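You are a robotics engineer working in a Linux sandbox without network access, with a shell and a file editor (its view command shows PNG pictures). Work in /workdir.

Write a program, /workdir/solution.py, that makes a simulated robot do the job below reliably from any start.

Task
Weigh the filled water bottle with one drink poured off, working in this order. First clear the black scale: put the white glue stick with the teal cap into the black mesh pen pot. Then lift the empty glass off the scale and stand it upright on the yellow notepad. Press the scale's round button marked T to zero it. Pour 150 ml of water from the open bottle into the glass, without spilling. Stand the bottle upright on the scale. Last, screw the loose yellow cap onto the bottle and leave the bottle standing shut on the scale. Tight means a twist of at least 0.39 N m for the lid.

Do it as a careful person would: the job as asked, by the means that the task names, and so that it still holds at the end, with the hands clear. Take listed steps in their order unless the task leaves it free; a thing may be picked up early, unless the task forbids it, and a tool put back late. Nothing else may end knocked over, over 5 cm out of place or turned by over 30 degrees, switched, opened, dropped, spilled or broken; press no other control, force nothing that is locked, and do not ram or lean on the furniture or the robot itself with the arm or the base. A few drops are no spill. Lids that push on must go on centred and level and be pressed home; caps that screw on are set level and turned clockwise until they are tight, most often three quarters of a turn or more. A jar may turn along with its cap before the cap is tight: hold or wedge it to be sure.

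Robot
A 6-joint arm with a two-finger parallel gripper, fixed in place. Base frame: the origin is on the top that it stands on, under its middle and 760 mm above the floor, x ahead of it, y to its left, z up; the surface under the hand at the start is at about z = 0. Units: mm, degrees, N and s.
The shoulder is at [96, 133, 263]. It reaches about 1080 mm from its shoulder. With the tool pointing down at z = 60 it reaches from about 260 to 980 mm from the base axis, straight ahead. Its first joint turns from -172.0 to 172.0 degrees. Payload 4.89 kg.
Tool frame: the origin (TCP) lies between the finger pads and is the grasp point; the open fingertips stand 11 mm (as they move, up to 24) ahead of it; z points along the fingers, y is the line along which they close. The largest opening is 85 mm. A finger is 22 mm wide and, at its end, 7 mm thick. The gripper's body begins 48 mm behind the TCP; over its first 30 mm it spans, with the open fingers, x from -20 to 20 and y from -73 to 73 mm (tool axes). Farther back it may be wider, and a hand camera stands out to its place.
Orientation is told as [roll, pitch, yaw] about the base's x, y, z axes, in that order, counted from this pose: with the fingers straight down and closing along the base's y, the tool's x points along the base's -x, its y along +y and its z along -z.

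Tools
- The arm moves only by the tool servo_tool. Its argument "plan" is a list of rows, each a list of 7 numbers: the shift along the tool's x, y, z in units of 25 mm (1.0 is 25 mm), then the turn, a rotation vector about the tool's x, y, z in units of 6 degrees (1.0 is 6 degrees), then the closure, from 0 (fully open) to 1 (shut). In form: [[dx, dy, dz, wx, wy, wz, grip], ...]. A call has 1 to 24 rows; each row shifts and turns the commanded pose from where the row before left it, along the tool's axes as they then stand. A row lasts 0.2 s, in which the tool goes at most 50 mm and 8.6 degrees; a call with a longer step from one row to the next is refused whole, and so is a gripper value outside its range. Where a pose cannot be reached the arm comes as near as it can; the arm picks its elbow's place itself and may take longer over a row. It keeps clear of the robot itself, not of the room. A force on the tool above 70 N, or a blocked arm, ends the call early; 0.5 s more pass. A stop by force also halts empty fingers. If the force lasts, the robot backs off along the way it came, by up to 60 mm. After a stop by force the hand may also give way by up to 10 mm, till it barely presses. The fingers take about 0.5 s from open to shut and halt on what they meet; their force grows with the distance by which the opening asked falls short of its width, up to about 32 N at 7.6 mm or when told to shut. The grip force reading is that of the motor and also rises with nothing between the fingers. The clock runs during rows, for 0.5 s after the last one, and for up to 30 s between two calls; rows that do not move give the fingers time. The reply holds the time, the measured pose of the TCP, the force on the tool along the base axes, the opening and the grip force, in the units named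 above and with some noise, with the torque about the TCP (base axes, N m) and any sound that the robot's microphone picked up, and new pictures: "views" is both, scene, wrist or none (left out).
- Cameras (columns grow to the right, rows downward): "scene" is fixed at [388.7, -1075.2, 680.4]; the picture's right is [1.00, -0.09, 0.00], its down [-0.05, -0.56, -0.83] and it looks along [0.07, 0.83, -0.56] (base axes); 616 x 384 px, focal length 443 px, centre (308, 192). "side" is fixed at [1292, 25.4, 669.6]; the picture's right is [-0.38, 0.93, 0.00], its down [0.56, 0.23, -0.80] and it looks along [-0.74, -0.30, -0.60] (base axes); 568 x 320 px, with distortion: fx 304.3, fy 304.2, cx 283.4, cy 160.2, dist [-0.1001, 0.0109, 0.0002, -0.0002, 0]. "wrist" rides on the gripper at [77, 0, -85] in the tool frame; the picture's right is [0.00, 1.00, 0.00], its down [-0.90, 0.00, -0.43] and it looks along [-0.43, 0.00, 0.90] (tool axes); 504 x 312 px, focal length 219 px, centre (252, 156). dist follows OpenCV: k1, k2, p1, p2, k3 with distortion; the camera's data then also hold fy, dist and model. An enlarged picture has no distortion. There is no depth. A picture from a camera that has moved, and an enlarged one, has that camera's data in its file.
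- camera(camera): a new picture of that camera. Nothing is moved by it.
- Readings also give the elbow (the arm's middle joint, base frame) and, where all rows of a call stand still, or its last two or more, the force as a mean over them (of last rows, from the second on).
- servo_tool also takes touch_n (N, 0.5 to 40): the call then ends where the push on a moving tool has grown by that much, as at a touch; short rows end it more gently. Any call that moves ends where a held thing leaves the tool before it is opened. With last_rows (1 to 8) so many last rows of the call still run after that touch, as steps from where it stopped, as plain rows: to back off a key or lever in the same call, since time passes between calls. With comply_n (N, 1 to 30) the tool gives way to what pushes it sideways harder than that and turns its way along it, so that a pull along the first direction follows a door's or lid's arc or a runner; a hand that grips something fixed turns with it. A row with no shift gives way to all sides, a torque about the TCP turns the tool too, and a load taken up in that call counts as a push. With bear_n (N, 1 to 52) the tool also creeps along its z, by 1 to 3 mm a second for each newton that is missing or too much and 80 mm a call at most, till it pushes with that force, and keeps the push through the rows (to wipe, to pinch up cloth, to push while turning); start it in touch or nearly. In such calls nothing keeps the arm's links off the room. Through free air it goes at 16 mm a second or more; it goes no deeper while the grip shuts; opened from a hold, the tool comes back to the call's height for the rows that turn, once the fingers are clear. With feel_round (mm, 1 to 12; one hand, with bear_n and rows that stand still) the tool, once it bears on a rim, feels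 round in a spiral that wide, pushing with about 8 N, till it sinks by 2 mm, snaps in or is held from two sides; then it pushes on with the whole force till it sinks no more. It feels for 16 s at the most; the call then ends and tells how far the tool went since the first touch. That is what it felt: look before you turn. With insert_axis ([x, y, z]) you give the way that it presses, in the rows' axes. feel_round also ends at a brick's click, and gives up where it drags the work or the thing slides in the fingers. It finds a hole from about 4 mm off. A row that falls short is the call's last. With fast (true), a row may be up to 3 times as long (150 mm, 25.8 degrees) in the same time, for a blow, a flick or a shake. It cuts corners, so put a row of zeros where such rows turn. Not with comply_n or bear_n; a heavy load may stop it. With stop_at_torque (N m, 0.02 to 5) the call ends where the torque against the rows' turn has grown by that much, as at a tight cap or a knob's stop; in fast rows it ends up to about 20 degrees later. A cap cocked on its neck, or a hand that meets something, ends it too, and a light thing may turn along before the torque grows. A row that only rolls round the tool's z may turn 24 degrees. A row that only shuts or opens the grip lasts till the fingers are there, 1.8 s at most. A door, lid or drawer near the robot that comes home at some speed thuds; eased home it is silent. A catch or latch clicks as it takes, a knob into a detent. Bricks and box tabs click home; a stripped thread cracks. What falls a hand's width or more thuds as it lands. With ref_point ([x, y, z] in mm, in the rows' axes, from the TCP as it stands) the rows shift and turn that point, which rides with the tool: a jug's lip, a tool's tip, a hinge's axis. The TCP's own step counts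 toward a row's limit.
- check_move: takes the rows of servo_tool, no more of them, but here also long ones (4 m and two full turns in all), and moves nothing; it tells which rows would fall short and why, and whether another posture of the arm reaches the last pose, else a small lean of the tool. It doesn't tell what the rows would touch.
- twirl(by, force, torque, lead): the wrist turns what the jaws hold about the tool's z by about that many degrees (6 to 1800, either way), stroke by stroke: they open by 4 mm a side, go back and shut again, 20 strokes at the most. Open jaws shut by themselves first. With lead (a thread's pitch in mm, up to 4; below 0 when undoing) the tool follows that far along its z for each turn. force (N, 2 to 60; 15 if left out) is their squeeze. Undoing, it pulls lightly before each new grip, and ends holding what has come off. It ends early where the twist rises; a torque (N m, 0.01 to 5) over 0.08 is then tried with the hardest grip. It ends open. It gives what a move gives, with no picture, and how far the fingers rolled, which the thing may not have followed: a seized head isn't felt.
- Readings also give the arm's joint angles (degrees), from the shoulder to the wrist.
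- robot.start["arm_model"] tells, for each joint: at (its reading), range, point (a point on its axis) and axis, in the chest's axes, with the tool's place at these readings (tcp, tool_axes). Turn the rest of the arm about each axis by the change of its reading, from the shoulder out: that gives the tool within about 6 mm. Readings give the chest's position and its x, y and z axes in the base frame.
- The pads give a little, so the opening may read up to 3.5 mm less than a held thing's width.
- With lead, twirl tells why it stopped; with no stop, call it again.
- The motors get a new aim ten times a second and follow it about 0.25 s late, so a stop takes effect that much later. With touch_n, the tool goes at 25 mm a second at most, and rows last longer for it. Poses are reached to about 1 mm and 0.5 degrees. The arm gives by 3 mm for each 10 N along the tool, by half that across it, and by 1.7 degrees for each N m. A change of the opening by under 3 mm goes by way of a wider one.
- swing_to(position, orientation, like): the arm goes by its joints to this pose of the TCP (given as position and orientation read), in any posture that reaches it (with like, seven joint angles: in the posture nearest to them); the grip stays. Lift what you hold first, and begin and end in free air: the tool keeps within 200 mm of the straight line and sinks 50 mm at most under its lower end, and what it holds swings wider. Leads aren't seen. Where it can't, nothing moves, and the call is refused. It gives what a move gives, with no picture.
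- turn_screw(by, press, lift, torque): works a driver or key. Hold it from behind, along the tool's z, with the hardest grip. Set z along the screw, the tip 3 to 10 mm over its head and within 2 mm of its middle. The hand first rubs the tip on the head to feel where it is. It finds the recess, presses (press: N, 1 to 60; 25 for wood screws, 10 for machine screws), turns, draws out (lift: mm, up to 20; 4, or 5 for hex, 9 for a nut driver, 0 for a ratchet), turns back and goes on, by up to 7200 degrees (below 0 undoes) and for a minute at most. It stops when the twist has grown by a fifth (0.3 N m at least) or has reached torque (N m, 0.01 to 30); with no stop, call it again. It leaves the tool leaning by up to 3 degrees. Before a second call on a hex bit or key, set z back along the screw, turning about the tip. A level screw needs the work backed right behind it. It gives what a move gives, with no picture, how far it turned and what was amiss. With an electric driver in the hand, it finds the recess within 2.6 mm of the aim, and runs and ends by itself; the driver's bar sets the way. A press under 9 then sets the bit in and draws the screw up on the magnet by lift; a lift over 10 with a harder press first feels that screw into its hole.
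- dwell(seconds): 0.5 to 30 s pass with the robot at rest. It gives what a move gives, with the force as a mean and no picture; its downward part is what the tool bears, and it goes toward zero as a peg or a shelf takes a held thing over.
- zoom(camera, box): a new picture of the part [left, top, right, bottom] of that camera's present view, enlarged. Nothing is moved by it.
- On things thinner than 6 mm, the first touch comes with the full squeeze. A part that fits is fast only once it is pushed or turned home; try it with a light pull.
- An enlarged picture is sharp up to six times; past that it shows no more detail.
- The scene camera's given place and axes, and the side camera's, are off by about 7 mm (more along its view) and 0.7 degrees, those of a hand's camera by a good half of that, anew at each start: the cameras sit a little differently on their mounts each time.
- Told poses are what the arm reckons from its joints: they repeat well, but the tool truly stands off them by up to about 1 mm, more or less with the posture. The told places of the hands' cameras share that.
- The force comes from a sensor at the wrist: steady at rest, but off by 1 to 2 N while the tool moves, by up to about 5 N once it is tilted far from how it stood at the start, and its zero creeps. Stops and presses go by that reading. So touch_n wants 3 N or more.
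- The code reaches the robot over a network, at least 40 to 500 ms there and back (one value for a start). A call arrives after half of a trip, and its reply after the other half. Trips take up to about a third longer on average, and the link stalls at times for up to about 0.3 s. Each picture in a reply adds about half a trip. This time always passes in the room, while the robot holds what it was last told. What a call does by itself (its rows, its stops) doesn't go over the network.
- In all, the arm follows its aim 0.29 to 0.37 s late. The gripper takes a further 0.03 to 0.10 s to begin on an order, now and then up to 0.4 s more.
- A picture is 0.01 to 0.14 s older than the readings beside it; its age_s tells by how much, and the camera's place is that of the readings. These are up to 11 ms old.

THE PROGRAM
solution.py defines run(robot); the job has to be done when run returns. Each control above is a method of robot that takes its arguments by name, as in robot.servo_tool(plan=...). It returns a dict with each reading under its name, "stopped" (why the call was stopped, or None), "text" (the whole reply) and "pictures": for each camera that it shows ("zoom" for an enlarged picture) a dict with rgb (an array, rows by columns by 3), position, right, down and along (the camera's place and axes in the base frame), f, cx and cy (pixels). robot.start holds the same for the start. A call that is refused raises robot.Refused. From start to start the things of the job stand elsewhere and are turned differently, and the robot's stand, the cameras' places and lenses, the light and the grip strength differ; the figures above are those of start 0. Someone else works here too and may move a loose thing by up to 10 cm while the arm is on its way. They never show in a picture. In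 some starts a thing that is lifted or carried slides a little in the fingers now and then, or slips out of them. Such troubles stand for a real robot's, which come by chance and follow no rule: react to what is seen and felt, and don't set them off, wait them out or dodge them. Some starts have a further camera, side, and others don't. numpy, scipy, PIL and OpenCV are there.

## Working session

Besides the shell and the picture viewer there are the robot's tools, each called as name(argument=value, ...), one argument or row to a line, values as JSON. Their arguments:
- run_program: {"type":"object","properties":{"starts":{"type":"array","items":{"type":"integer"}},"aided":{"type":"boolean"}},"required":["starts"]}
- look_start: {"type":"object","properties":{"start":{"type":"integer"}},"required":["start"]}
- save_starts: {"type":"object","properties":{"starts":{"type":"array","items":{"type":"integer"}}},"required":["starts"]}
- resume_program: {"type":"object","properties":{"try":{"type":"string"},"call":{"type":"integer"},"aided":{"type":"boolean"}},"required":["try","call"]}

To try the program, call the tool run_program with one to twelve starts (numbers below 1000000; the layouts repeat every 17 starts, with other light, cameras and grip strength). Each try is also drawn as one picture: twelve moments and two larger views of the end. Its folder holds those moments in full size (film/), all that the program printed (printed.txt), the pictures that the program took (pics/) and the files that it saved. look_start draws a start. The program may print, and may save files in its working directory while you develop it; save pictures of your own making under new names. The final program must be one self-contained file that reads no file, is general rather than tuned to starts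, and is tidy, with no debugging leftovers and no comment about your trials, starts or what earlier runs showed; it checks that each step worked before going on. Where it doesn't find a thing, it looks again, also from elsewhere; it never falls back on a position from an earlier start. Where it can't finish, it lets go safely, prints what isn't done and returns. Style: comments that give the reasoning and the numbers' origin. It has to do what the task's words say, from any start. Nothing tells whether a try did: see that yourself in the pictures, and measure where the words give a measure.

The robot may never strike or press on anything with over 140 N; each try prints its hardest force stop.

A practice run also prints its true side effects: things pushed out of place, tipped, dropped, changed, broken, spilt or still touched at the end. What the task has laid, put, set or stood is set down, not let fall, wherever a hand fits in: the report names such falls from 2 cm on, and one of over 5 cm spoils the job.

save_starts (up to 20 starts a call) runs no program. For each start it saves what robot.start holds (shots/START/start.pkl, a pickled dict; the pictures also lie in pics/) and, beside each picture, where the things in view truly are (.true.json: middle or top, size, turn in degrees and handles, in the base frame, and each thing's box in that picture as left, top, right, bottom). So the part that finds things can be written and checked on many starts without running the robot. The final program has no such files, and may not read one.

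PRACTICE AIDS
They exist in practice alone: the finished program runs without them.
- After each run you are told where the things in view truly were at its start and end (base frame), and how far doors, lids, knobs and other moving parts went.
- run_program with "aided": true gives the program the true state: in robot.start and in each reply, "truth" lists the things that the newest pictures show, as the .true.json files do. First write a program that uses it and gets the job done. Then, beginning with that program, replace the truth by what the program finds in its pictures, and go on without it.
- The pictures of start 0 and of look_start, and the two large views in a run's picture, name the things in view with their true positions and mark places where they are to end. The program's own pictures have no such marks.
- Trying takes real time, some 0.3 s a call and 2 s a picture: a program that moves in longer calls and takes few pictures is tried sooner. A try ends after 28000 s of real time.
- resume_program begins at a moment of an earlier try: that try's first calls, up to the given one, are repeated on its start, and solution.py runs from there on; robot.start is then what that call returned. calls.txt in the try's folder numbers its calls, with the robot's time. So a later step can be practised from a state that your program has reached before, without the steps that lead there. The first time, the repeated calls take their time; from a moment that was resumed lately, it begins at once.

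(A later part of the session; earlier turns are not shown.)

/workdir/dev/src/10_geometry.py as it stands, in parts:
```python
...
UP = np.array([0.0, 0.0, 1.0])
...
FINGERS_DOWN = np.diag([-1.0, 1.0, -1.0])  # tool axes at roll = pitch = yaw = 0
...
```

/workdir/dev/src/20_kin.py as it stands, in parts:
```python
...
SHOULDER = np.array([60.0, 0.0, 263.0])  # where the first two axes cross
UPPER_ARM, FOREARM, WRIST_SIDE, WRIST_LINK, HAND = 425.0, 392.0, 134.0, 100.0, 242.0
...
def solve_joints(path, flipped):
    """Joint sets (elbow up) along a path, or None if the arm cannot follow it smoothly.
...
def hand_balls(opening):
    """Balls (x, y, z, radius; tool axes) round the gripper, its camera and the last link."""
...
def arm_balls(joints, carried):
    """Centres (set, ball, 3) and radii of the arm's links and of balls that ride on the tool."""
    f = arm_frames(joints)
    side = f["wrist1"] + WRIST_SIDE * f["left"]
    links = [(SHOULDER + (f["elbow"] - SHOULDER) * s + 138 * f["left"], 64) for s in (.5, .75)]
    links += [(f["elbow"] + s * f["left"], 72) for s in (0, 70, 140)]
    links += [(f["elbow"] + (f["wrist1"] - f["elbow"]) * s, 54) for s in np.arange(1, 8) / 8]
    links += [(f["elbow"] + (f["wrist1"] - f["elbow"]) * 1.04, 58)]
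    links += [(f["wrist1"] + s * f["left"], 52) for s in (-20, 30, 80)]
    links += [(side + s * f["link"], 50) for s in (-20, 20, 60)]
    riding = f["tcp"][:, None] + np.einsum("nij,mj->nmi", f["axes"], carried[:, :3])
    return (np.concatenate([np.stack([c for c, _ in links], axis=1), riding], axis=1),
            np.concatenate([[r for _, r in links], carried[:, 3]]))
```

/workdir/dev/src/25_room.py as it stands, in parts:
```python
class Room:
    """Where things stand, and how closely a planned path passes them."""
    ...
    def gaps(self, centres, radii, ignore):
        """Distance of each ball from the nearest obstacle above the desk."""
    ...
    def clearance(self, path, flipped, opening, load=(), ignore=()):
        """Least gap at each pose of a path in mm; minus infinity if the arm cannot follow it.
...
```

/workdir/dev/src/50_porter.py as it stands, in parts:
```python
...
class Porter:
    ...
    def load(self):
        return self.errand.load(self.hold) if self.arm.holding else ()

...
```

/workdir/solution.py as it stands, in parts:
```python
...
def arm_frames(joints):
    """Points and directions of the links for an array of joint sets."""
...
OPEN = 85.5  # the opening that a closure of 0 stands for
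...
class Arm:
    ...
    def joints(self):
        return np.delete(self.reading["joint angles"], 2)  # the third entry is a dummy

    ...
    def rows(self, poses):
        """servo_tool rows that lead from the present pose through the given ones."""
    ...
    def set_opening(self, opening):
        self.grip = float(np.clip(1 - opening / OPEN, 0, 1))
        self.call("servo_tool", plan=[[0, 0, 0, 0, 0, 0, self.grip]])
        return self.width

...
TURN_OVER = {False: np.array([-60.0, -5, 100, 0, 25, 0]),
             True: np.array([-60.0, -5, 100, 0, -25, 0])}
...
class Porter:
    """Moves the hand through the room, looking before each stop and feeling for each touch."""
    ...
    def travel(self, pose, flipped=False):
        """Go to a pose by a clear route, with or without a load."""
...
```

View /workdir/runs/027_start112/film.png

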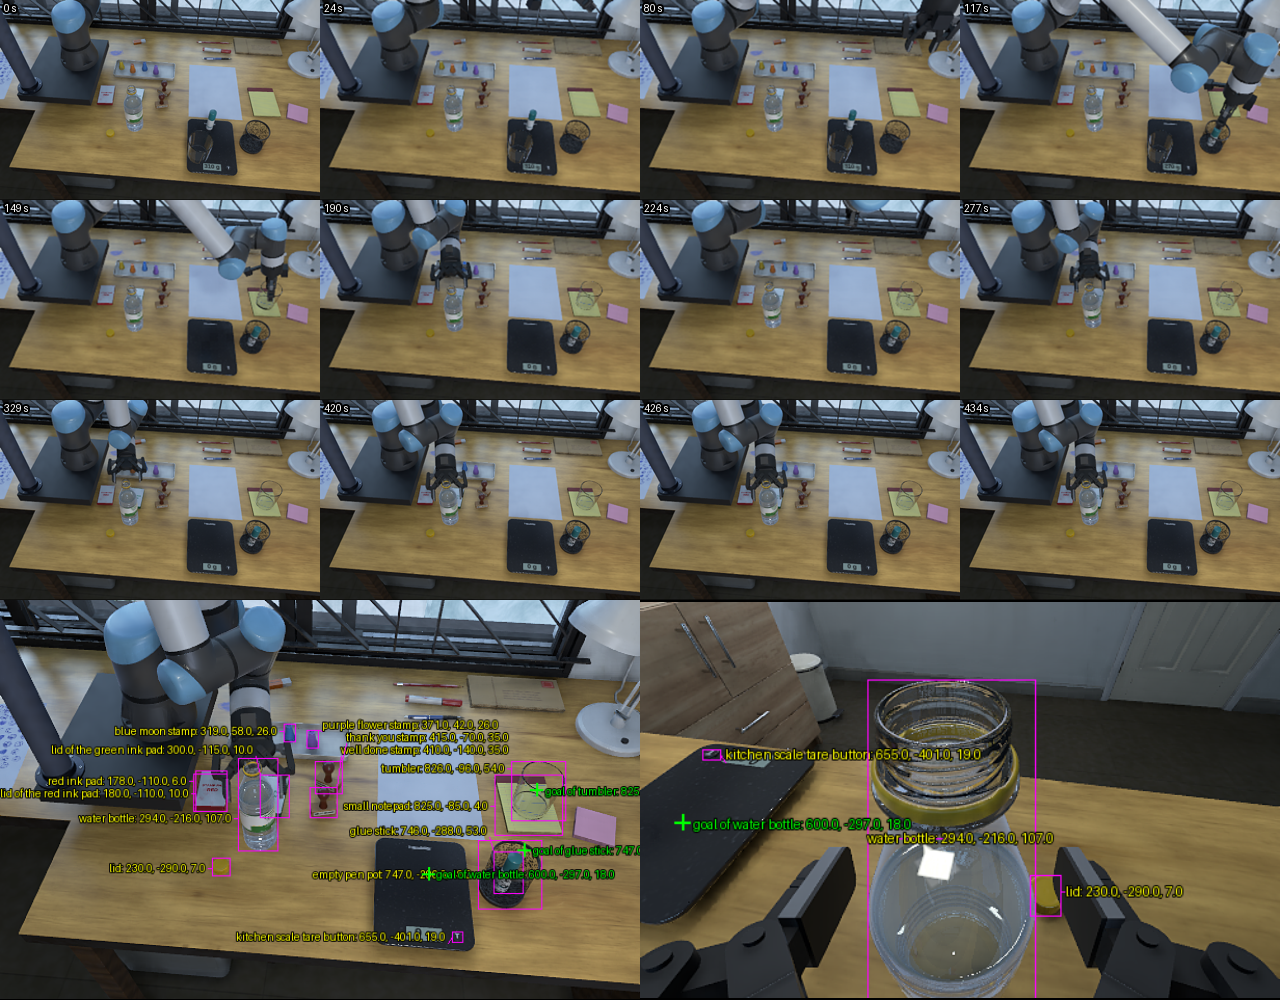

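```bash
cd /workdir/dev; cat build.sh; cat t4.py; cat t12.py; sed -n 1,92p src/10_geometry.py
```

```text
#!/bin/bash
# usage: build.sh dev|final [extra hook files]
cd /workdir/dev
if [ "$1" = final ]; then cat src/*.py > ../solution.py
else shift; cat src/*.py hooks.py "$@" > ../solution.py; fi
python3 -m py_compile ../solution.py && wc -l ../solution.py; rm -rf ../__pycache__
exec(open('offl.py').read())
import sys
def room_of(s):
    T=truth(s); off=T['kitchen scale pan']-[650,-347,18]
    room=Room(); room.clutter=true_clutter(off); room.turns['scale']=0; room.turns['pad']=0
    room.feet=dict(bottle=at_height(T['water bottle'],0),pot=at_height(T['empty pen pot'],0),glass=at_height(T['tumbler'],18),stick=at_height(T['glue stick'],18),cap=np.array([280,-340,0])+off,pad=at_height(T['small notepad'],0),scale=np.array([650,-365,0])+off)
    return room
if __name__=='__main__':
  for s in range(17):
    room=room_of(s); F=room.feet; print(s); t=time.time()
    try:
        plan_errand(room,STICK,STICK.holds); del F['stick']
        plan_errand(room,GLASS,GLASS.holds); F['glass']=at_height(F['pad'],8)
        plan_errand(room,TARE,TARE.holds)
        plan_errand(room,BOTTLE,BOTTLE.holds); F['bottle']=room.on_scale(PAN,18)
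        plan_errand(room,CAP,CAP.holds)
    except Trouble as e: print('TROUBLE',e)
    print('   t',round(time.time()-t,1))
exec(open('offl.py').read())
from data import load
import re
for run in ('026_start9','026_start103','026_start105','026_start110'):
    s=load(run,'.*look_round.*')[-1]; log=open('../runs/%s/log.txt'%run).read()
    room=Room(); room.clutter=cKDTree(np.load('../runs/%s/clutter.npy'%run))
    for m in re.finditer(r'# saw (\w+) (\[.*?\])',log[:log.index('# SHIFT')]): room.feet[m[1]]=np.array(eval(m[2]))
    room.turns=dict(s['turns'])
    for m in list(re.finditer(r'# SHIFT (\w+) \[.*?\] (\[.*?\])',log))[:2]: room.feet[m[1]]=np.array(eval(m[2]))
    print(run,{k:np.round(v[:2]).tolist() for k,v in room.feet.items()})
    print('  ',[[len(clear_visits(room,STICK,st,h)) for st in STICK.stages] for h in STICK.holds])
    try: plan_errand(room,STICK,STICK.holds)
    except Trouble as e: print('   no way')
    P=room.clutter.data
    for n in ('stick','pot'):
        near=P[np.hypot(*(P[:,:2]-room.feet[n][:2]).T)<130]; print('   near',n,len(near),near[:6].tolist())
    print('  ',[l[:110] for l in log.split('\n') if l.startswith(('# plan stick','# saw stick','# saw pot','# TROUBLE'))][:9])
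"""Clear and zero a scale, pour 150 ml from a bottle, stand it on the scale and screw it shut.

Things are found by laying their known shapes over pictures of the wrist camera. Each carry is
planned as a whole against a ball model of the arm, each target is looked at again just before it
is touched, and each load is set down by feel. After a slip or a miss the hand is freed, the desk
is searched afresh and the step is begun again. Units are mm, degrees, N and s, in the base frame.
"""

import contextlib
import itertools
import math
from collections import namedtuple

import cv2
import numpy as np
from scipy.spatial import cKDTree
from scipy.spatial.transform import Rotation

UP = np.array([0.0, 0.0, 1.0])
CUBE = np.array(list(itertools.product((-1.0, 1.0), repeat=3)))
FINGERS_DOWN = np.diag([-1.0, 1.0, -1.0])  # tool axes at roll = pitch = yaw = 0


class Trouble(Exception):
    """A step could not be done; the text says why."""


# --------------------------------------------------------------------------
# Geometry. A pose is (position, axes); a path is (positions, axes) as arrays.
# --------------------------------------------------------------------------

def turn(axis, degrees):
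    axis = np.asarray(axis, float)
    return Rotation.from_rotvec(axis / np.linalg.norm(axis) * math.radians(degrees)).as_matrix()


def heading(degrees):
    return np.array([math.cos(math.radians(degrees)), math.sin(math.radians(degrees)), 0.0])


def bearing(vector):
    return math.degrees(math.atan2(vector[1], vector[0]))


def wrap(degrees):
    return (degrees + 180.0) % 360.0 - 180.0


def at_height(point, z):
    return np.array([point[0], point[1], z], float)


def apart(a, b):
    """Horizontal distance."""
    return math.hypot(a[0] - b[0], a[1] - b[1])


def tool_axes(azimuth, lean, camera_on_top=False):
    """Fingers leaning `lean` degrees from straight down towards `azimuth`, closing level."""
    axes = turn(UP, azimuth) @ turn([0, 1, 0], -lean) @ FINGERS_DOWN
    return axes @ turn(UP, 180) if camera_on_top else axes


def straight(start, end, step=12.0):
    """Path along a straight line, turning the short way, sampled every `step` mm or 3 degrees."""
    spin = Rotation.from_matrix(start[1].T @ end[1]).as_rotvec()
    count = max(np.linalg.norm(end[0] - start[0]) / step, np.degrees(np.linalg.norm(spin)) / 3)
    share = np.linspace(0, 1, int(count) + 2)[:, None]
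    return (start[0] + share * (end[0] - start[0]),
            start[1] @ Rotation.from_rotvec(share * spin).as_matrix())


def chain(*paths):
    return np.concatenate([p[0] for p in paths]), np.concatenate([p[1] for p in paths])


def through(*poses):
    return chain(*[straight(a, b) for a, b in zip(poses, poses[1:])])


def backwards(path):
    return path[0][::-1], path[1][::-1]


def pose_of(path, index):
    return path[0][index], path[1][index]


def shifted(pose, by):
    return pose[0] + by, pose[1]
```

```bash
cd /workdir/runs; grep -l "out of reach" */log.txt | head -50; grep -h "out of reach" */log.txt | cut -c1-260 | grep -v "^20[0-9] 4" | head -30
```

```text
023_start31/log.txt
027_start112/log.txt
499 1284.5 sv  15 p 224.1,23.5,50 o 0.3,45.3,-71.1 F 0.3,0.9,1.3 M -0.26,-0.07,0.05 w 46.4 0.0 | out of reach, approached as far as the arm can: row 4 (row 4: the arm would meet the robot's body; short by 2.0 mm and 4.0 degrees)
500 1286.2 sv touch_n=5 13 p 224.3,23.4,49.9 o 0.2,45.3,-71.6 F 0.8,1,1.4 M -0.28,-0.01,0.1 w 46.4 0.0 | out of reach, approached as far as the arm can: row 2 (row 2: the arm would meet the robot's body; short by 2.0 mm and 4.0 degrees)
152 301.4 sv  14 p 739.7,-146.1,144.9 o 81.9,39.3,-162.9 F -1.6,1.3,-5.8 M -0.14,-0.22,0.02 w 59.3 34.4 | out of reach, approached as far as the arm can: row 10 (row 10: the arm would meet the robot's body; short by 4.0 mm and 3.0 degrees)
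154 303.2 sv  8 p 740,-146.2,144.5 o 81.5,38.6,-163.1 F -1.5,1.5,-5.8 M -0.16,-0.22,0.02 w 59.3 34.4 | out of reach, approached as far as the arm can: row 3 (row 3: the arm would meet the robot's body; short by 4.0 mm and 3.0 degrees)
210 418.7 sv  11 p 294,-219,139.3 o -0.2,69.6,100.1 F -0.8,1.3,-1.8 M -0.3,-0.07,-0.03 w 84.4 0.1 | out of reach, approached as far as the arm can: row 2 (row 2: the arm would meet the robot's body; short by 6.0 mm and 0.0 degrees)
```

```bash
cd /workdir/dev; cat offl.py; cat > t13.py <<'E'
exec(open('offl.py').read())
def P(p,o): return (np.array(p,float), Rotation.from_euler('xyz',o,degrees=True).as_matrix()@FINGERS_DOWN)
for name,pose,fl,op in [('pour',P((740,-146.2,144.5),(81.5,38.6,-163.1)),True,59),('base',P((294,-219,139.4),(-0.2,69.6,100.1)),True,59),('base grasp',P((293.7,-218.4,119),(-0.2,70.5,99.7)),True,59),('base look',P((278.8,-138.7,278.8),(-0.2,69.9,99.8)),True,59),('cap',P((224.1,23.5,50),(0.3,45.3,-71.1)),False,46)]:
    j=solve_joints(pose,fl); print(name,None if j is None else np.round(j,1))
    if j is None: continue
    carried=hand_balls(op); c,r=arm_balls(j,carried); c=c[0]
    D=np.linalg.norm(c[:,None]-c[None],axis=-1)-r[:,None]-r[None]
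    links=len(r)-len(carried)
    lab=['up']*2+['elb']*3+['fore']*8+['w1']*3+['w2']*3+['cam','cam','b','b','palm']+['body']*6+['fing']*12
    import collections
    m=collections.defaultdict(lambda:1e9)
    for a in range(len(r)):
        for b in range(a+1,len(r)):
            if lab[a]!=lab[b]: m[lab[a],lab[b]]=min(m[lab[a],lab[b]],D[a,b])
    print('   ',[(k,round(v)) for k,v in sorted(m.items(),key=lambda kv:kv[1]) if v<45])
    room=Room(); g=room.gaps(c,r,()); print('   fixed',[(lab[i],round(g[i])) for i in np.argsort(g)[:6]], room.clearance(pose,fl,op))
E
python3 t13.py
```

```text
import json,time,glob,pickle
exec(''.join(open(f).read() for f in sorted(glob.glob('/workdir/dev/src/[1234]*.py'))))
_pe=plan_errand
def plan_errand(room,errand,holds,first=0,start=None):
    stages=errand.stages[first:]; out=_pe(room,errand,holds,first,start)
    if out is None: raise Trouble('no way')
    _,hold,visits=out
    gaps=[round(visit_clearance(room,errand,s,hold,v)) for s,v in zip(stages,visits)]
    legs=[best_route(room,pose_of(a.outward,-1),pose_of(b.inward,0),hold.flipped,errand.width,errand.load(hold),(errand.name,)) for a,b in zip(visits,visits[1:])]
    print('   #',errand.name,tuple(hold)[:3],int(hold.camera_on_top),int(hold.flipped),hold.end,[v.key for v in visits],gaps,[(round(g),round(p[0][:,2].max())) for g,p in legs])
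    return hold,visits
def truth(s):
    return {t['name']:np.array(t.get('centre',t.get('top')),float) for c in ('scene','side','wrist') for t in json.load(open(f'/workdir/shots/{s}/pics/000_{c}.true.json'))['things']}
def true_clutter(off):
    lamp=np.array([942,-25,346])+off
    pts=[lamp+np.array([r*math.cos(a),r*math.sin(a),h]) for a in np.arange(0,6.3,.2) for r,h in ((80,-40),(80,0),(60,40),(40,100))]
    for (x,y,r,top) in [(465,-120,25,70),(460,-190,25,70),(1162,-73,45,290)]:
        pts+=[off+[x+r*math.cos(a),y+r*math.sin(a),z] for a in np.arange(0,6.3,.5) for z in np.linspace(20,top,8)]
    return cKDTree(pts)
pour [[  -5.7   49.    85.    30.  -151.4  -38.8]]
    [(('fore', 'w1'), -85), (('elb', 'fore'), -77), (('w2', 'body'), -53), (('w1', 'w2'), -44), (('palm', 'body'), -30), (('up', 'elb'), -30), (('b', 'body'), -20), (('body', 'fing'), -5), (('fore', 'fing'), -5), (('cam', 'body'), -1), (('palm', 'fing'), 1), (('fore', 'body'), 5), (('b', 'palm'), 7), (('w1', 'fing'), 8), (('w1', 'body'), 9), (('b', 'fing'), 27), (('fore', 'w2'), 27), (('cam', 'palm'), 29), (('fore', 'cam'), 29), (('fore', 'palm'), 33)]
   fixed [('up', 64), ('elb', 70), ('up', 72), ('body', 107), ('w2', 125), ('w2', 126)] [65.64708997]
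base [[ -42.6    7.2  153.7   45.8 -124.4   14.8]]
    [(('fore', 'w1'), -85), (('elb', 'fore'), -77), (('w2', 'body'), -53), (('w1', 'w2'), -44), (('palm', 'body'), -30), (('up', 'elb'), -30), (('b', 'body'), -20), (('body', 'fing'), -5), (('cam', 'body'), -1), (('palm', 'fing'), 1), (('b', 'palm'), 7), (('w1', 'body'), 15), (('fore', 'cam'), 25), (('fore', 'w2'), 27), (('b', 'fing'), 27), (('up', 'fore'), 28), (('cam', 'palm'), 29), (('fore', 'body'), 37), (('w1', 'cam'), 38)]
   fixed [('fore', 32), ('fore', 44), ('w1', 46), ('fore', 46), ('w1', 47), ('w1', 62)] [32.30324567]
base grasp [[ -41.7   14.2  154.3   54.2 -125.8   14.9]]
    [(('fore', 'w1'), -85), (('elb', 'fore'), -77), (('w2', 'body'), -53), (('w1', 'w2'), -44), (('palm', 'body'), -30), (('up', 'elb'), -30), (('b', 'body'), -20), (('body', 'fing'), -5), (('cam', 'body'), -1), (('palm', 'fing'), 1), (('b', 'palm'), 7), (('w1', 'body'), 14), (('fore', 'cam'), 23), (('fore', 'w2'), 27), (('b', 'fing'), 27), (('up', 'fore'), 27), (('cam', 'palm'), 29), (('fore', 'body'), 35), (('w1', 'cam'), 35)]
   fixed [('fore', 34), ('fore', 42), ('fore', 42), ('w1', 46), ('w1', 48), ('fing', 56)] [33.89850108]
base look [[ -17.1  -14.3  141.1   -2.  -146.7   34. ]]
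    [(('fore', 'w1'), -85), (('elb', 'fore'), -77), (('w2', 'body'), -53), (('w1', 'w2'), -44), (('fore', 'cam'), -35), (('palm', 'body'), -30), (('up', 'elb'), -30), (('w1', 'cam'), -20), (('b', 'body'), -20), (('body', 'fing'), -5), (('cam', 'body'), -1), (('palm', 'fing'), 1), (('b', 'palm'), 7), (('w1', 'body'), 10), (('fore', 'body'), 17), (('b', 'fing'), 27), (('fore', 'w2'), 28), (('cam', 'palm'), 29), (('up', 'fore'), 36)]
   fixed [('elb', 13), ('up', 31), ('up', 39), ('body', 64), ('body', 66), ('body', 68)] [13.41196078]
cap None
```

```bash
cd /workdir/dev; cat > p1.py <<'E'

# ---- probing the self-collision limits with check_move ----
import pickle, re
def run(robot):
    job = Porter(robot); arm = job.arm; rng = np.random.default_rng(1); out = []
    def probe(joints):
        f = arm_frames(joints)
        r = robot.check_move(plan=arm.rows((f['tcp'], f['axes'])))
        return r['text']
    for flipped in (False, True):
        f = arm_frames(TURN_OVER[flipped] + [0, 0, 0, 0, -40 if flipped else 40, 0])
        job.travel((f['tcp'][0], f['axes'][0]), flipped)
        sign = -1 if flipped else 1
        for opening in (OPEN, 59):
            arm.set_opening(opening)
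            q0 = arm.joints.copy()
            for k in range(6):
                q = q0.copy(); q[3] = rng.uniform(-20, 120); q[5] = rng.uniform(-150, 150); q[4] = sign * 110
                a = np.linspace(q0, q, 7)[1:]
                e = q.copy(); e[4] = sign * 164
                J = np.vstack([a, np.linspace(q, e, 19)[1:]])
                t = probe(J); out.append((flipped, opening, J, t))
                if k < 3: print(np.round(J[-1]), t[:900])
    pickle.dump(out, open('probe.pkl', 'wb'))
E
cat src/[1-5]*.py p1.py > ../solution.py; python3 -m py_compile ../solution.py; rm -rf ../__pycache__
```

```text
(no output)
```

run_program(
  starts=[10],
  aided=true,
)

```text
start 10: the program ran to its end; ended at 22 s after 32 calls; force stops 0; side effects: none; picture: runs/028_start10/film.png
truly, at the start (base frame, mm): glue stick middle [596.0, -241.0, 67.0], turned -121.0 degrees; empty pen pot middle [747.0, -290.0, 49.0], turned 90.0 degrees; tumbler middle [552.0, -358.0, 64.0], turned 107.0 degrees; small notepad middle [825.0, -85.0, 4.0], turned 3.0 degrees; kitchen scale tare button middle [655.0, -401.0, 19.0], slid to -0.0 (shut 0.0, open 2.0); water bottle middle [316.0, -243.0, 107.0], turned 49.0 degrees; kitchen scale pan top [600.0, -297.0, 18.0], turned 0.0 degrees
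truly, at the end (base frame, mm): glue stick middle [596.0, -241.0, 67.0], turned -121.0 degrees; empty pen pot middle [747.0, -290.0, 49.0], turned 90.0 degrees; tumbler middle [552.0, -358.0, 64.0], turned 107.0 degrees; small notepad middle [825.0, -85.0, 4.0], turned 3.0 degrees; kitchen scale tare button middle [655.0, -401.0, 19.0], slid to -0.0 (shut 0.0, open 2.0); water bottle middle [316.0, -243.0, 107.0], turned 49.0 degrees; kitchen scale pan top [600.0, -297.0, 18.0], turned 0.0 degrees
truly, parts that move: kitchen scale tare button slides from 0 (shut) to 2 (open) mm: -0 at the start, -0 to -0 on the way, -0 at the end
[-60.  -5. 100.  52. 164. 135.] every row is in reach
[-60.  -5. 100.   0. 164. 135.] would fall short: row 15, 16, 17, 18, 19, 20, 21, 22, 23, 24 (row 15: the arm would meet the robot's body; short by 11.0 mm and 3.0 degrees; no clear posture reaches the last pose from here; it does with the tool turned by [-1.0, 1.0, -15.0] degrees about the base axes)
[-60.  -5. 100.  24. 164. -23.] every row is in reach
[-60.  -5. 100.  26. 164.  87.] would fall short: row 19, 20, 21, 22, 23, 24 (row 19: the arm would meet the robot's body; short by 6.0 mm and 1.0 degrees; no clear posture reaches the last pose from here; it does with the tool turned by [4.0, -13.0, -7.0] degrees about the base axes)
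[-60.  -5. 100.  22. 164. -14.] every row is in reach
[-60.  -5. 100.  -1. 164. -29.] every row is in reach
[ -60.   -5.  100.  115. -164.   67.] every row is in reach
[ -60.   -5.  100.   56. -164.  -67.] would fall short: row 19, 20, 21, 22, 23, 24 (row 19: the arm would meet the robot's body; short by 13.0 mm and 3.0 degrees; no clear posture reaches the last pose from here; it does with the tool turned by [5.0, -1.0, 14.0] degrees about the base axes)
[ -60.   -5.  100.    2. -164.  141.] would fall short: row 20, 21, 22, 23, 24 (row 20: the arm would meet the robot's body; short by 15.0 mm and 4.0 degrees; another posture of the arm reaches the last pose)
[ -60.   -5.  100.  -14. -164.    9.] every row is in reach
[ -60.   -5.  100.   44. -164. -131.] every row is in reach
[ -60.   -5.  100.   70. -164.  106.] would fall short: row 20, 21, 22, 23, 24 (row 20: the arm would meet the robot's body; short by 4.0 mm and 1.0 degrees; no clear posture reaches the last pose from here; it does with the tool turned by [-5.0, 0.0, -14.0] degrees about the base axes)
```

```bash
cd /workdir/dev; cat > p1.py <<'E'

# ---- probing the self-collision limits with check_move ----
import pickle, re
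def run(robot):
    job = Porter(robot); arm = job.arm; rng = np.random.default_rng(2); out = []
    def probe(joints):
        f = arm_frames(joints)
        try: return robot.check_move(plan=arm.rows((f['tcp'], f['axes'])))['text']
        except robot.Refused as e: return 'REFUSED %s' % e
    for flipped in (False, True):
        f = arm_frames(TURN_OVER[flipped] + [0, 0, 0, 0, -40 if flipped else 40, 0])
        job.travel((f['tcp'][0], f['axes'][0]), flipped)
        sign = -1 if flipped else 1
        for opening in (OPEN, 30):
            arm.set_opening(opening)
            q0 = arm.joints.copy()
            for k in range(240):
                q = q0.copy(); q[3] = rng.uniform(-50, 130 if flipped else 200); q[5] = rng.uniform(-170, 170)
                if k % 2:
                    q[4] = sign * 112; e = q.copy(); e[4] = sign * 164; kind = 'wrist'
                else:
                    q[1] = rng.uniform(-35, 30); q[2] = 118; q[4] = sign * rng.uniform(30, 140); q[0] = rng.uniform(-70, 0)
                    e = q.copy(); e[2] = 160; kind = 'elbow'
                J = np.vstack([np.linspace(q0, q, 8)[1:], np.linspace(q, e, 18)[1:]])
                out.append((kind, flipped, opening, J, probe(J)))
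            pickle.dump(out, open('probe.pkl', 'wb'))
E
cat src/[1-5]*.py p1.py > ../solution.py; python3 -m py_compile ../solution.py; rm -rf ../__pycache__
```

```text
(no output)
```

run_program(
  starts=[10],
  aided=true,
)

```text
start 10: the program ran to its end; ended at 233 s after 968 calls; force stops 0; side effects: none; picture: runs/029_start10/film.png
truly, at the start (base frame, mm): glue stick middle [596.0, -241.0, 67.0], turned -121.0 degrees; empty pen pot middle [747.0, -290.0, 49.0], turned 90.0 degrees; tumbler middle [552.0, -358.0, 64.0], turned 107.0 degrees; small notepad middle [825.0, -85.0, 4.0], turned 3.0 degrees; kitchen scale tare button middle [655.0, -401.0, 19.0], slid to -0.0 (shut 0.0, open 2.0); water bottle middle [316.0, -243.0, 107.0], turned 49.0 degrees; kitchen scale pan top [600.0, -297.0, 18.0], turned 0.0 degrees
truly, at the end (base frame, mm): glue stick middle [596.0, -241.0, 67.0], turned -121.0 degrees; empty pen pot middle [747.0, -290.0, 49.0], turned 90.0 degrees; tumbler middle [552.0, -358.0, 64.0], turned 107.0 degrees; small notepad middle [825.0, -85.0, 4.0], turned 3.0 degrees; kitchen scale tare button middle [655.0, -401.0, 19.0], slid to -0.0 (shut 0.0, open 2.0); water bottle middle [316.0, -243.0, 107.0], turned 49.0 degrees; kitchen scale pan top [600.0, -297.0, 18.0], turned 0.0 degrees
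truly, parts that move: kitchen scale tare button slides from 0 (shut) to 2 (open) mm: -0 at the start, -0 to -0 on the way, -0 at the end
```

```bash
cd /workdir/dev; cat > t14.py <<'E'
exec(open('offl.py').read())
import re, collections
out=pickle.load(open('../runs/029_start10/probe.pkl','rb'))
why=collections.Counter(); ok=[]; bad=[]
for kind,fl,op,J,t in out:
    m=re.search(r'\(row (\d+): ([^;]*);',t)
    why[kind, m[2] if m else t[:30]]+=1
    if t.startswith('REFUSED'): continue
    n=int(m[1])-1 if m else len(J)
    ok+=[(kind,op,*j) for j in J[:n]]
    if m and 'body' in m[2] and n>7: bad.append((kind,op,*J[n]))
if __name__=='__main__':
    print(why)
    B=np.array([b[1:] for b in bad if b[0]=='wrist']); E=np.array([b[1:] for b in bad if b[0]=='elbow'])
    import matplotlib; matplotlib.use('Agg'); import matplotlib.pyplot as plt
    fig,a=plt.subplots(1,3,figsize=(15,5))
    for op,mk in ((OPEN if 'OPEN' in globals() else 85.5,'o'),(30,'x')):
        b=B[B[:,0]==op]; s=a[0].scatter(b[:,6],np.abs(b[:,5]),c=b[:,4],marker=mk,vmin=-50,vmax=200)
        a[1].scatter(b[:,4],np.abs(b[:,5]),c=b[:,6],marker=mk,vmin=-170,vmax=170)
    a[0].set_xlabel('q6'); a[1].set_xlabel('q4'); a[2].scatter(E[:,4],E[:,3],c=E[:,5],cmap='coolwarm'); a[2].set_xlabel('q4'); a[2].set_ylabel('q3')
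    plt.tight_layout(); plt.savefig('../v/m.png',dpi=80)
E
python3 t14.py
```

```text
Counter({('elbow', "the arm would meet the robot's body"): 441, ('wrist', "the arm would meet the robot's body"): 262, ('wrist', 'every row is in reach'): 218, ('elbow', 'every row is in reach'): 39})Traceback (most recent call last):
  File "/workdir/dev/t14.py", line 15, in <module>
    import matplotlib; matplotlib.use('Agg'); import matplotlib.pyplot as plt
    ^^^^^^^^^^^^^^^^^
ModuleNotFoundError: No module named 'matplotlib'
```

```bash
cd /workdir/dev; cat > t15.py <<'E'
src=open('t14.py').read(); exec(src[:src.index("if __name__")])
print(why)
def pairs(J,op):
    res={}
    f=arm_frames(J); L=f['left']; side=f['wrist1']+WRIST_SIDE*L; u=(f['elbow']-SHOULDER)/UPPER_ARM; v=(f['wrist1']-f['elbow'])/FOREARM
    def cap(a,b,r,n=14): return np.stack([a+(b-a)*s for s in np.linspace(0,1,n)],1), np.full(n,r)
    S=SHOULDER+0*L; z=f['axes'][:,:,2]; c=side+100*f['link']
    parts=dict(col=cap(S-100*UP,S+20*UP,60), sh=cap(S+38*L,S+158*L,60), up=cap(S+138*L,S+138*L+400*u,50,40), elb=cap(f['elbow']+27*L,f['elbow']+147*L,55), fore=cap(f['elbow']+7*L+10*v,f['elbow']+7*L+390*v,38,40),
      w1=cap(f['wrist1']-13*L,f['wrist1']+127*L,40), w2=cap(side-10*f['link'],side+110*f['link'],40), w2b=cap(c-20*z,c+60*z,40))
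    hb=hand_balls(op); R=f['tcp'][:,None]+np.einsum('nij,mj->nmi',f['axes'],hb[:,:3])
    parts['cam']=(R[:,:2],hb[:2,3]); parts['bk']=(R[:,2:4],hb[2:4,3]); parts['body']=(R[:,4:11],hb[4:11,3]); parts['fing']=(R[:,11:],hb[11:,3])
    for a,bs in dict(col='fore w1 w2 w2b cam bk body fing',sh='fore w1 w2 w2b cam bk body fing',up='fore w1 w2 w2b cam bk body fing',fore='w2b cam bk body fing',w1='cam bk body fing').items():
        for b in bs.split():
            A,B=parts[a],parts[b]
            res[a,b]=(np.linalg.norm(A[0][:,:,None]-B[0][:,None],axis=-1)-A[1][:,None]-B[1]).min(axis=(1,2))
    return res
def table(rows):
    out=None
    for op in (85.5,30):
        J=np.array([r[2:] for r in rows if r[1]==op]); parts=[pairs(J[i:i+800],op) for i in range(0,len(J),800)]
        r={k:np.concatenate([p[k] for p in parts]) for k in parts[0]}; r['J']=J; r['op']=np.full(len(J),op)
        out=r if out is None else {k:np.concatenate([out[k],r[k]]) for k in r}
    return out
O,B=table(ok),table(bad)
pickle.dump((O,B),open('/tmp/OB.pkl','wb'))
keys=[k for k in O if isinstance(k,tuple)]
lo={k:np.percentile(O[k],0.02) for k in keys}
for k in keys: print(k,'ok min %.0f'%O[k].min(),'bad under it',(B[k]<O[k].min()+1).sum())
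ex=np.min([B[k]-O[k].min() for k in keys],axis=0); print(np.percentile(ex,[5,25,50,75,90,95,99,100]).round())
E
python3 t15.py
```

```text
Counter({('elbow', "the arm would meet the robot's body"): 441, ('wrist', "the arm would meet the robot's body"): 262, ('wrist', 'every row is in reach'): 218, ('elbow', 'every row is in reach'): 39})
('col', 'fore') ok min 38 bad under it 100
('col', 'w1') ok min 37 bad under it 100
('col', 'w2') ok min 71 bad under it 44
('col', 'w2b') ok min 51 bad under it 5
('col', 'cam') ok min 7 bad under it 4
('col', 'bk') ok min 22 bad under it 12
('col', 'body') ok min 31 bad under it 12
('col', 'fing') ok min 10 bad under it 8
('sh', 'fore') ok min 51 bad under it 157
('sh', 'w1') ok min 46 bad under it 157
('sh', 'w2') ok min 20 bad under it 67
('sh', 'w2b') ok min 17 bad under it 73
('sh', 'cam') ok min -1 bad under it 7
('sh', 'bk') ok min 11 bad under it 12
('sh', 'body') ok min 10 bad under it 70
('sh', 'fing') ok min -5 bad under it 1
('up', 'fore') ok min 43 bad under it 397
('up', 'w1') ok min 45 bad under it 157
('up', 'w2') ok min 10 bad under it 47
('up', 'w2b') ok min 11 bad under it 34
('up', 'cam') ok min -10 bad under it 3
('up', 'bk') ok min -3 bad under it 3
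('up', 'body') ok min 3 bad under it 27
('up', 'fing') ok min -4 bad under it 14
('fore', 'w2b') ok min 29 bad under it 1
('fore', 'cam') ok min -42 bad under it 0
('fore', 'bk') ok min -17 bad under it 0
('fore', 'body') ok min 0 bad under it 0
('fore', 'fing') ok min -1 bad under it 7
('w1', 'cam') ok min -35 bad under it 0
('w1', 'bk') ok min 4 bad under it 0
('w1', 'body') ok min 17 bad under it 633
('w1', 'fing') ok min 4 bad under it 20
[-14.  -4.   0.   0.   0.   0.   1.   1.]
```

```bash
cd /workdir/dev; cat > t16.py <<'E'
import pickle,numpy as np
O,B=pickle.load(open('/tmp/OB.pkl','rb'))
keys=[k for k in O if isinstance(k,tuple)]
print('ok q3 max',np.sort(O['J'][:,2])[-5:], 'bad q3 hist',np.unique(B['J'][:,2].round(1),return_counts=True))
for q in np.unique(O['J'][:,2].round(1))[-5:]: print(q,(O['J'][:,2].round(1)==q).sum(), O['J'][O['J'][:,2].round(1)==q][:,1].min(), O['J'][O['J'][:,2].round(1)==q][:,1].max())
left=np.ones(len(B['J']),bool)
while left.sum()>0:
    best=max(keys,key=lambda k:((B[k]<O[k].min()-0.01)&left).sum()); m=(B[best]<O[best].min()-0.01)&left
    if not m.sum(): break
    print(best,round(O[best].min(),1),m.sum()); left&=~m
print('left',left.sum())
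for i in np.where(left)[0][:400:8]:
    print(B['J'][i].round(),B['op'][i],[(k,round(B[k][i])) for k in sorted(keys,key=lambda k:B[k][i]) if 'cam' not in k and k not in (('w1','body'),)][:3])
E
python3 t16.py
```

```text
ok q3 max [160. 160. 160. 160. 160.] bad q3 hist (array([100.1, 100.4, 122.9, 125.4, 127.9, 130.4, 132.8, 135.3, 137.8,
       140.2, 142.7, 145.2, 147.6, 150.1, 152.6, 155.1, 157.5, 160. ]), array([ 89, 124,   5,   3,   5,  10,   8,   5,  13,   9,  11,  28,  42,
        70,  23,  19,  12, 157]))
150.1 250 -34.860442229590326 29.627511770215037
152.6 227 -34.860442229590326 29.627511770215037
155.1 208 -34.860442229590326 29.627511770215037
157.5 196 -34.860442229590326 29.627511770215037
160.0 39 -7.018459635697617 29.627511770215037
('col', 'fore') 38.5 91
('sh', 'w2b') 17.2 67
('up', 'fing') -4.3 13
('sh', 'bk') 11.4 11
('w1', 'fing') 4.4 10
('col', 'body') 30.7 8
('col', 'w2') 70.8 6
('fore', 'fing') -0.8 5
('col', 'fing') 10.0 4
('sh', 'body') 9.5 4
('sh', 'cam') -1.5 3
('up', 'w2') 9.9 3
('up', 'cam') -9.6 3
('col', 'cam') 7.3 2
('col', 'bk') 22.0 2
('sh', 'w2') 19.9 1
('up', 'bk') -2.8 1
('fore', 'w2b') 28.6 1
left 398
[-28.  18. 148.  15.  40. -69.] 85.5 [(('sh', 'body'), 21), (('sh', 'w2b'), 25), (('up', 'body'), 27)]
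[-39.   4. 133.  52. 125.   6.] 85.5 [(('sh', 'fing'), 14), (('col', 'fing'), 17), (('up', 'fore'), 44)]
[-14.  24. 135.  64. 125.  57.] 85.5 [(('col', 'fing'), 18), (('up', 'fore'), 44), (('sh', 'fing'), 61)]
[ -6.   9. 138. -12.  84.   6.] 85.5 [(('up', 'fing'), -1), (('up', 'bk'), 0), (('up', 'body'), 16)]
[-60.  -5. 100. 111. 152. -96.] 85.5 [(('w1', 'fing'), 27), (('fore', 'fing'), 34), (('fore', 'body'), 38)]
[-48.  -3. 160. 127.  38. -53.] 85.5 [(('up', 'w2'), 36), (('col', 'w1'), 38), (('col', 'fore'), 40)]
[ -20.  -23.  155.  105.  116. -126.] 85.5 [(('col', 'fing'), 15), (('sh', 'fing'), 32), (('up', 'fore'), 43)]
[ -18.  -32.  150.   91.   66. -103.] 85.5 [(('sh', 'fing'), 12), (('up', 'fing'), 33), (('up', 'fore'), 44)]
[ -8.  -4. 133.  52.  67.   6.] 85.5 [(('sh', 'fing'), 5), (('up', 'fing'), 22), (('up', 'fore'), 44)]
[-21.  -3. 153. 109. 124.  96.] 85.5 [(('col', 'fing'), 14), (('up', 'fore'), 44), (('sh', 'fing'), 46)]
[-28.  -3. 160. 117.  57. -52.] 85.5 [(('up', 'w2'), 37), (('col', 'w1'), 38), (('col', 'fore'), 40)]
[-60.  -5. 100. 120. 149.  56.] 85.5 [(('w1', 'fing'), 24), (('fore', 'fing'), 33), (('fore', 'body'), 41)]
[  -1.  -25.  130.   50.   92. -136.] 85.5 [(('sh', 'fing'), 9), (('up', 'fing'), 22), (('up', 'fore'), 44)]
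[-60.  -5. 100.   7. 130.  46.] 85.5 [(('fore', 'fing'), 14), (('fore', 'body'), 37), (('up', 'fore'), 45)]
[-60.  -5. 100. 156. 149.  77.] 85.5 [(('w1', 'fing'), 30), (('fore', 'fing'), 37), (('fore', 'body'), 40)]
[ -60.   -5.  100.   62. -161. -103.] 85.5 [(('w1', 'fing'), 20), (('fore', 'fing'), 29), (('fore', 'body'), 30)]
[ -60.   -5.  100.  108. -152.  -47.] 85.5 [(('w1', 'fing'), 19), (('fore', 'fing'), 29), (('fore', 'body'), 37)]
[ -60.   -5.  100.  -50. -155.  -11.] 85.5 [(('fore', 'body'), 23), (('fore', 'fing'), 31), (('fore', 'w2b'), 33)]
[ -60.   -5.  100.   73. -149.  -41.] 85.5 [(('w1', 'fing'), 25), (('fore', 'fing'), 35), (('fore', 'body'), 41)]
[ -60.   -5.  100.   -2. -149.  -45.] 85.5 [(('w1', 'fing'), 24), (('fore', 'fing'), 33), (('fore', 'body'), 40)]
[ -54.    9.  145.  -21. -117.  -76.] 85.5 [(('up', 'w2'), 27), (('up', 'body'), 28), (('up', 'w2b'), 33)]
[ -60.   -5.  100.   47. -161. -110.] 85.5 [(('w1', 'fing'), 25), (('w1', 'bk'), 26), (('fore', 'bk'), 30)]
[ -60.   -5.  100.  121. -155.  -71.] 85.5 [(('w1', 'fing'), 15), (('fore', 'fing'), 24), (('fore', 'body'), 35)]
[ -60.   -5.  100.  106. -152.  -75.] 85.5 [(('w1', 'fing'), 23), (('fore', 'fing'), 30), (('fore', 'body'), 38)]
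[-38.  -1. 160. 128. -51. 151.] 85.5 [(('up', 'w2'), 36), (('col', 'w1'), 39), (('sh', 'w2'), 40)]
[ -60.   -5.  100.   44. -161. -105.] 85.5 [(('w1', 'fing'), 22), (('w1', 'bk'), 29), (('fore', 'fing'), 30)]
[ -60.   -5.  100.   47. -149.  -52.] 85.5 [(('w1', 'fing'), 24), (('fore', 'fing'), 33), (('fore', 'body'), 41)]
[ -60.   -5.  100.   43. -149.  125.] 85.5 [(('w1', 'fing'), 24), (('fore', 'fing'), 33), (('fore', 'body'), 41)]
[-26.  -5. 160. 148.  78. -69.] 30.0 [(('up', 'w2'), 34), (('col', 'w1'), 37), (('sh', 'w2'), 38)]
[-60.  -5. 100. 165. 164. 102.] 30.0 [(('w1', 'fing'), 14), (('fore', 'fing'), 23), (('fore', 'body'), 27)]
[ -60.   -5.  100.  100.  158. -103.] 30.0 [(('w1', 'fing'), 12), (('fore', 'fing'), 21), (('fore', 'body'), 33)]
[ -5.   3. 160. 172.  87. -69.] 30.0 [(('up', 'w2'), 34), (('sh', 'w2'), 36), (('col', 'w1'), 40)]
[-60.  -5. 100.  76. 164.  88.] 30.0 [(('w1', 'fing'), 6), (('fore', 'fing'), 16), (('fore', 'body'), 27)]
[ -62.  -20.  155.   92.  135. -123.] 30.0 [(('col', 'fing'), 15), (('sh', 'bk'), 24), (('sh', 'fing'), 29)]
[-49.  16. 160. 160. 110.  13.] 30.0 [(('up', 'w2'), 34), (('sh', 'w2'), 36), (('up', 'fore'), 43)]
[-60.  -5. 100.   0. 146. 128.] 30.0 [(('fore', 'fing'), 0), (('fore', 'bk'), 17), (('fore', 'body'), 21)]
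[ -60.   -5.  100.  185.  161. -119.] 30.0 [(('w1', 'fing'), 4), (('fore', 'fing'), 16), (('fore', 'body'), 29)]
[  -0.  -35.  148.   48.   43. -167.] 30.0 [(('sh', 'fing'), 4), (('sh', 'body'), 25), (('up', 'fing'), 25)]
[ -8.  24. 160. 145.  47.  63.] 30.0 [(('up', 'w2'), 35), (('sh', 'w2'), 38), (('up', 'fore'), 43)]
[ -54.    4.  160.  116. -129.  -61.] 30.0 [(('up', 'w2'), 37), (('col', 'w1'), 40), (('col', 'fore'), 42)]
[ -60.   -5.  100.  -22. -161.  -56.] 30.0 [(('w1', 'fing'), 5), (('fore', 'fing'), 16), (('fore', 'body'), 28)]
[ -60.   -5.  100.   76. -158.  106.] 30.0 [(('w1', 'fing'), 11), (('fore', 'fing'), 21), (('fore', 'body'), 33)]
[ -60.   -5.  100.  -10. -161.  124.] 30.0 [(('w1', 'fing'), 5), (('fore', 'fing'), 17), (('fore', 'body'), 29)]
[ -60.   -5.  100.   73. -161.  -42.] 30.0 [(('w1', 'fing'), 10), (('fore', 'fing'), 23), (('fore', 'body'), 30)]
[ -60.   -5.  100.   81. -161.  -41.] 30.0 [(('w1', 'fing'), 11), (('fore', 'fing'), 24), (('fore', 'body'), 30)]
[-19.   8. 148. -15. -83. -97.] 30.0 [(('up', 'body'), 14), (('up', 'w2'), 15), (('up', 'w2b'), 19)]
[-53. -29. 153.  39. -54.  55.] 30.0 [(('sh', 'body'), 18), (('sh', 'w2b'), 25), (('up', 'body'), 29)]
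[ -60.   -5.  100.    2. -158.  119.] 30.0 [(('w1', 'fing'), 9), (('fore', 'fing'), 19), (('fore', 'body'), 32)]
[ -60.   -5.  100.  113. -164.  140.] 30.0 [(('w1', 'fing'), 10), (('fore', 'fing'), 23), (('fore', 'body'), 27)]
[ -60.   -5.  100.  101. -164.  -38.] 30.0 [(('w1', 'fing'), 11), (('fore', 'fing'), 24), (('fore', 'body'), 27)]
```

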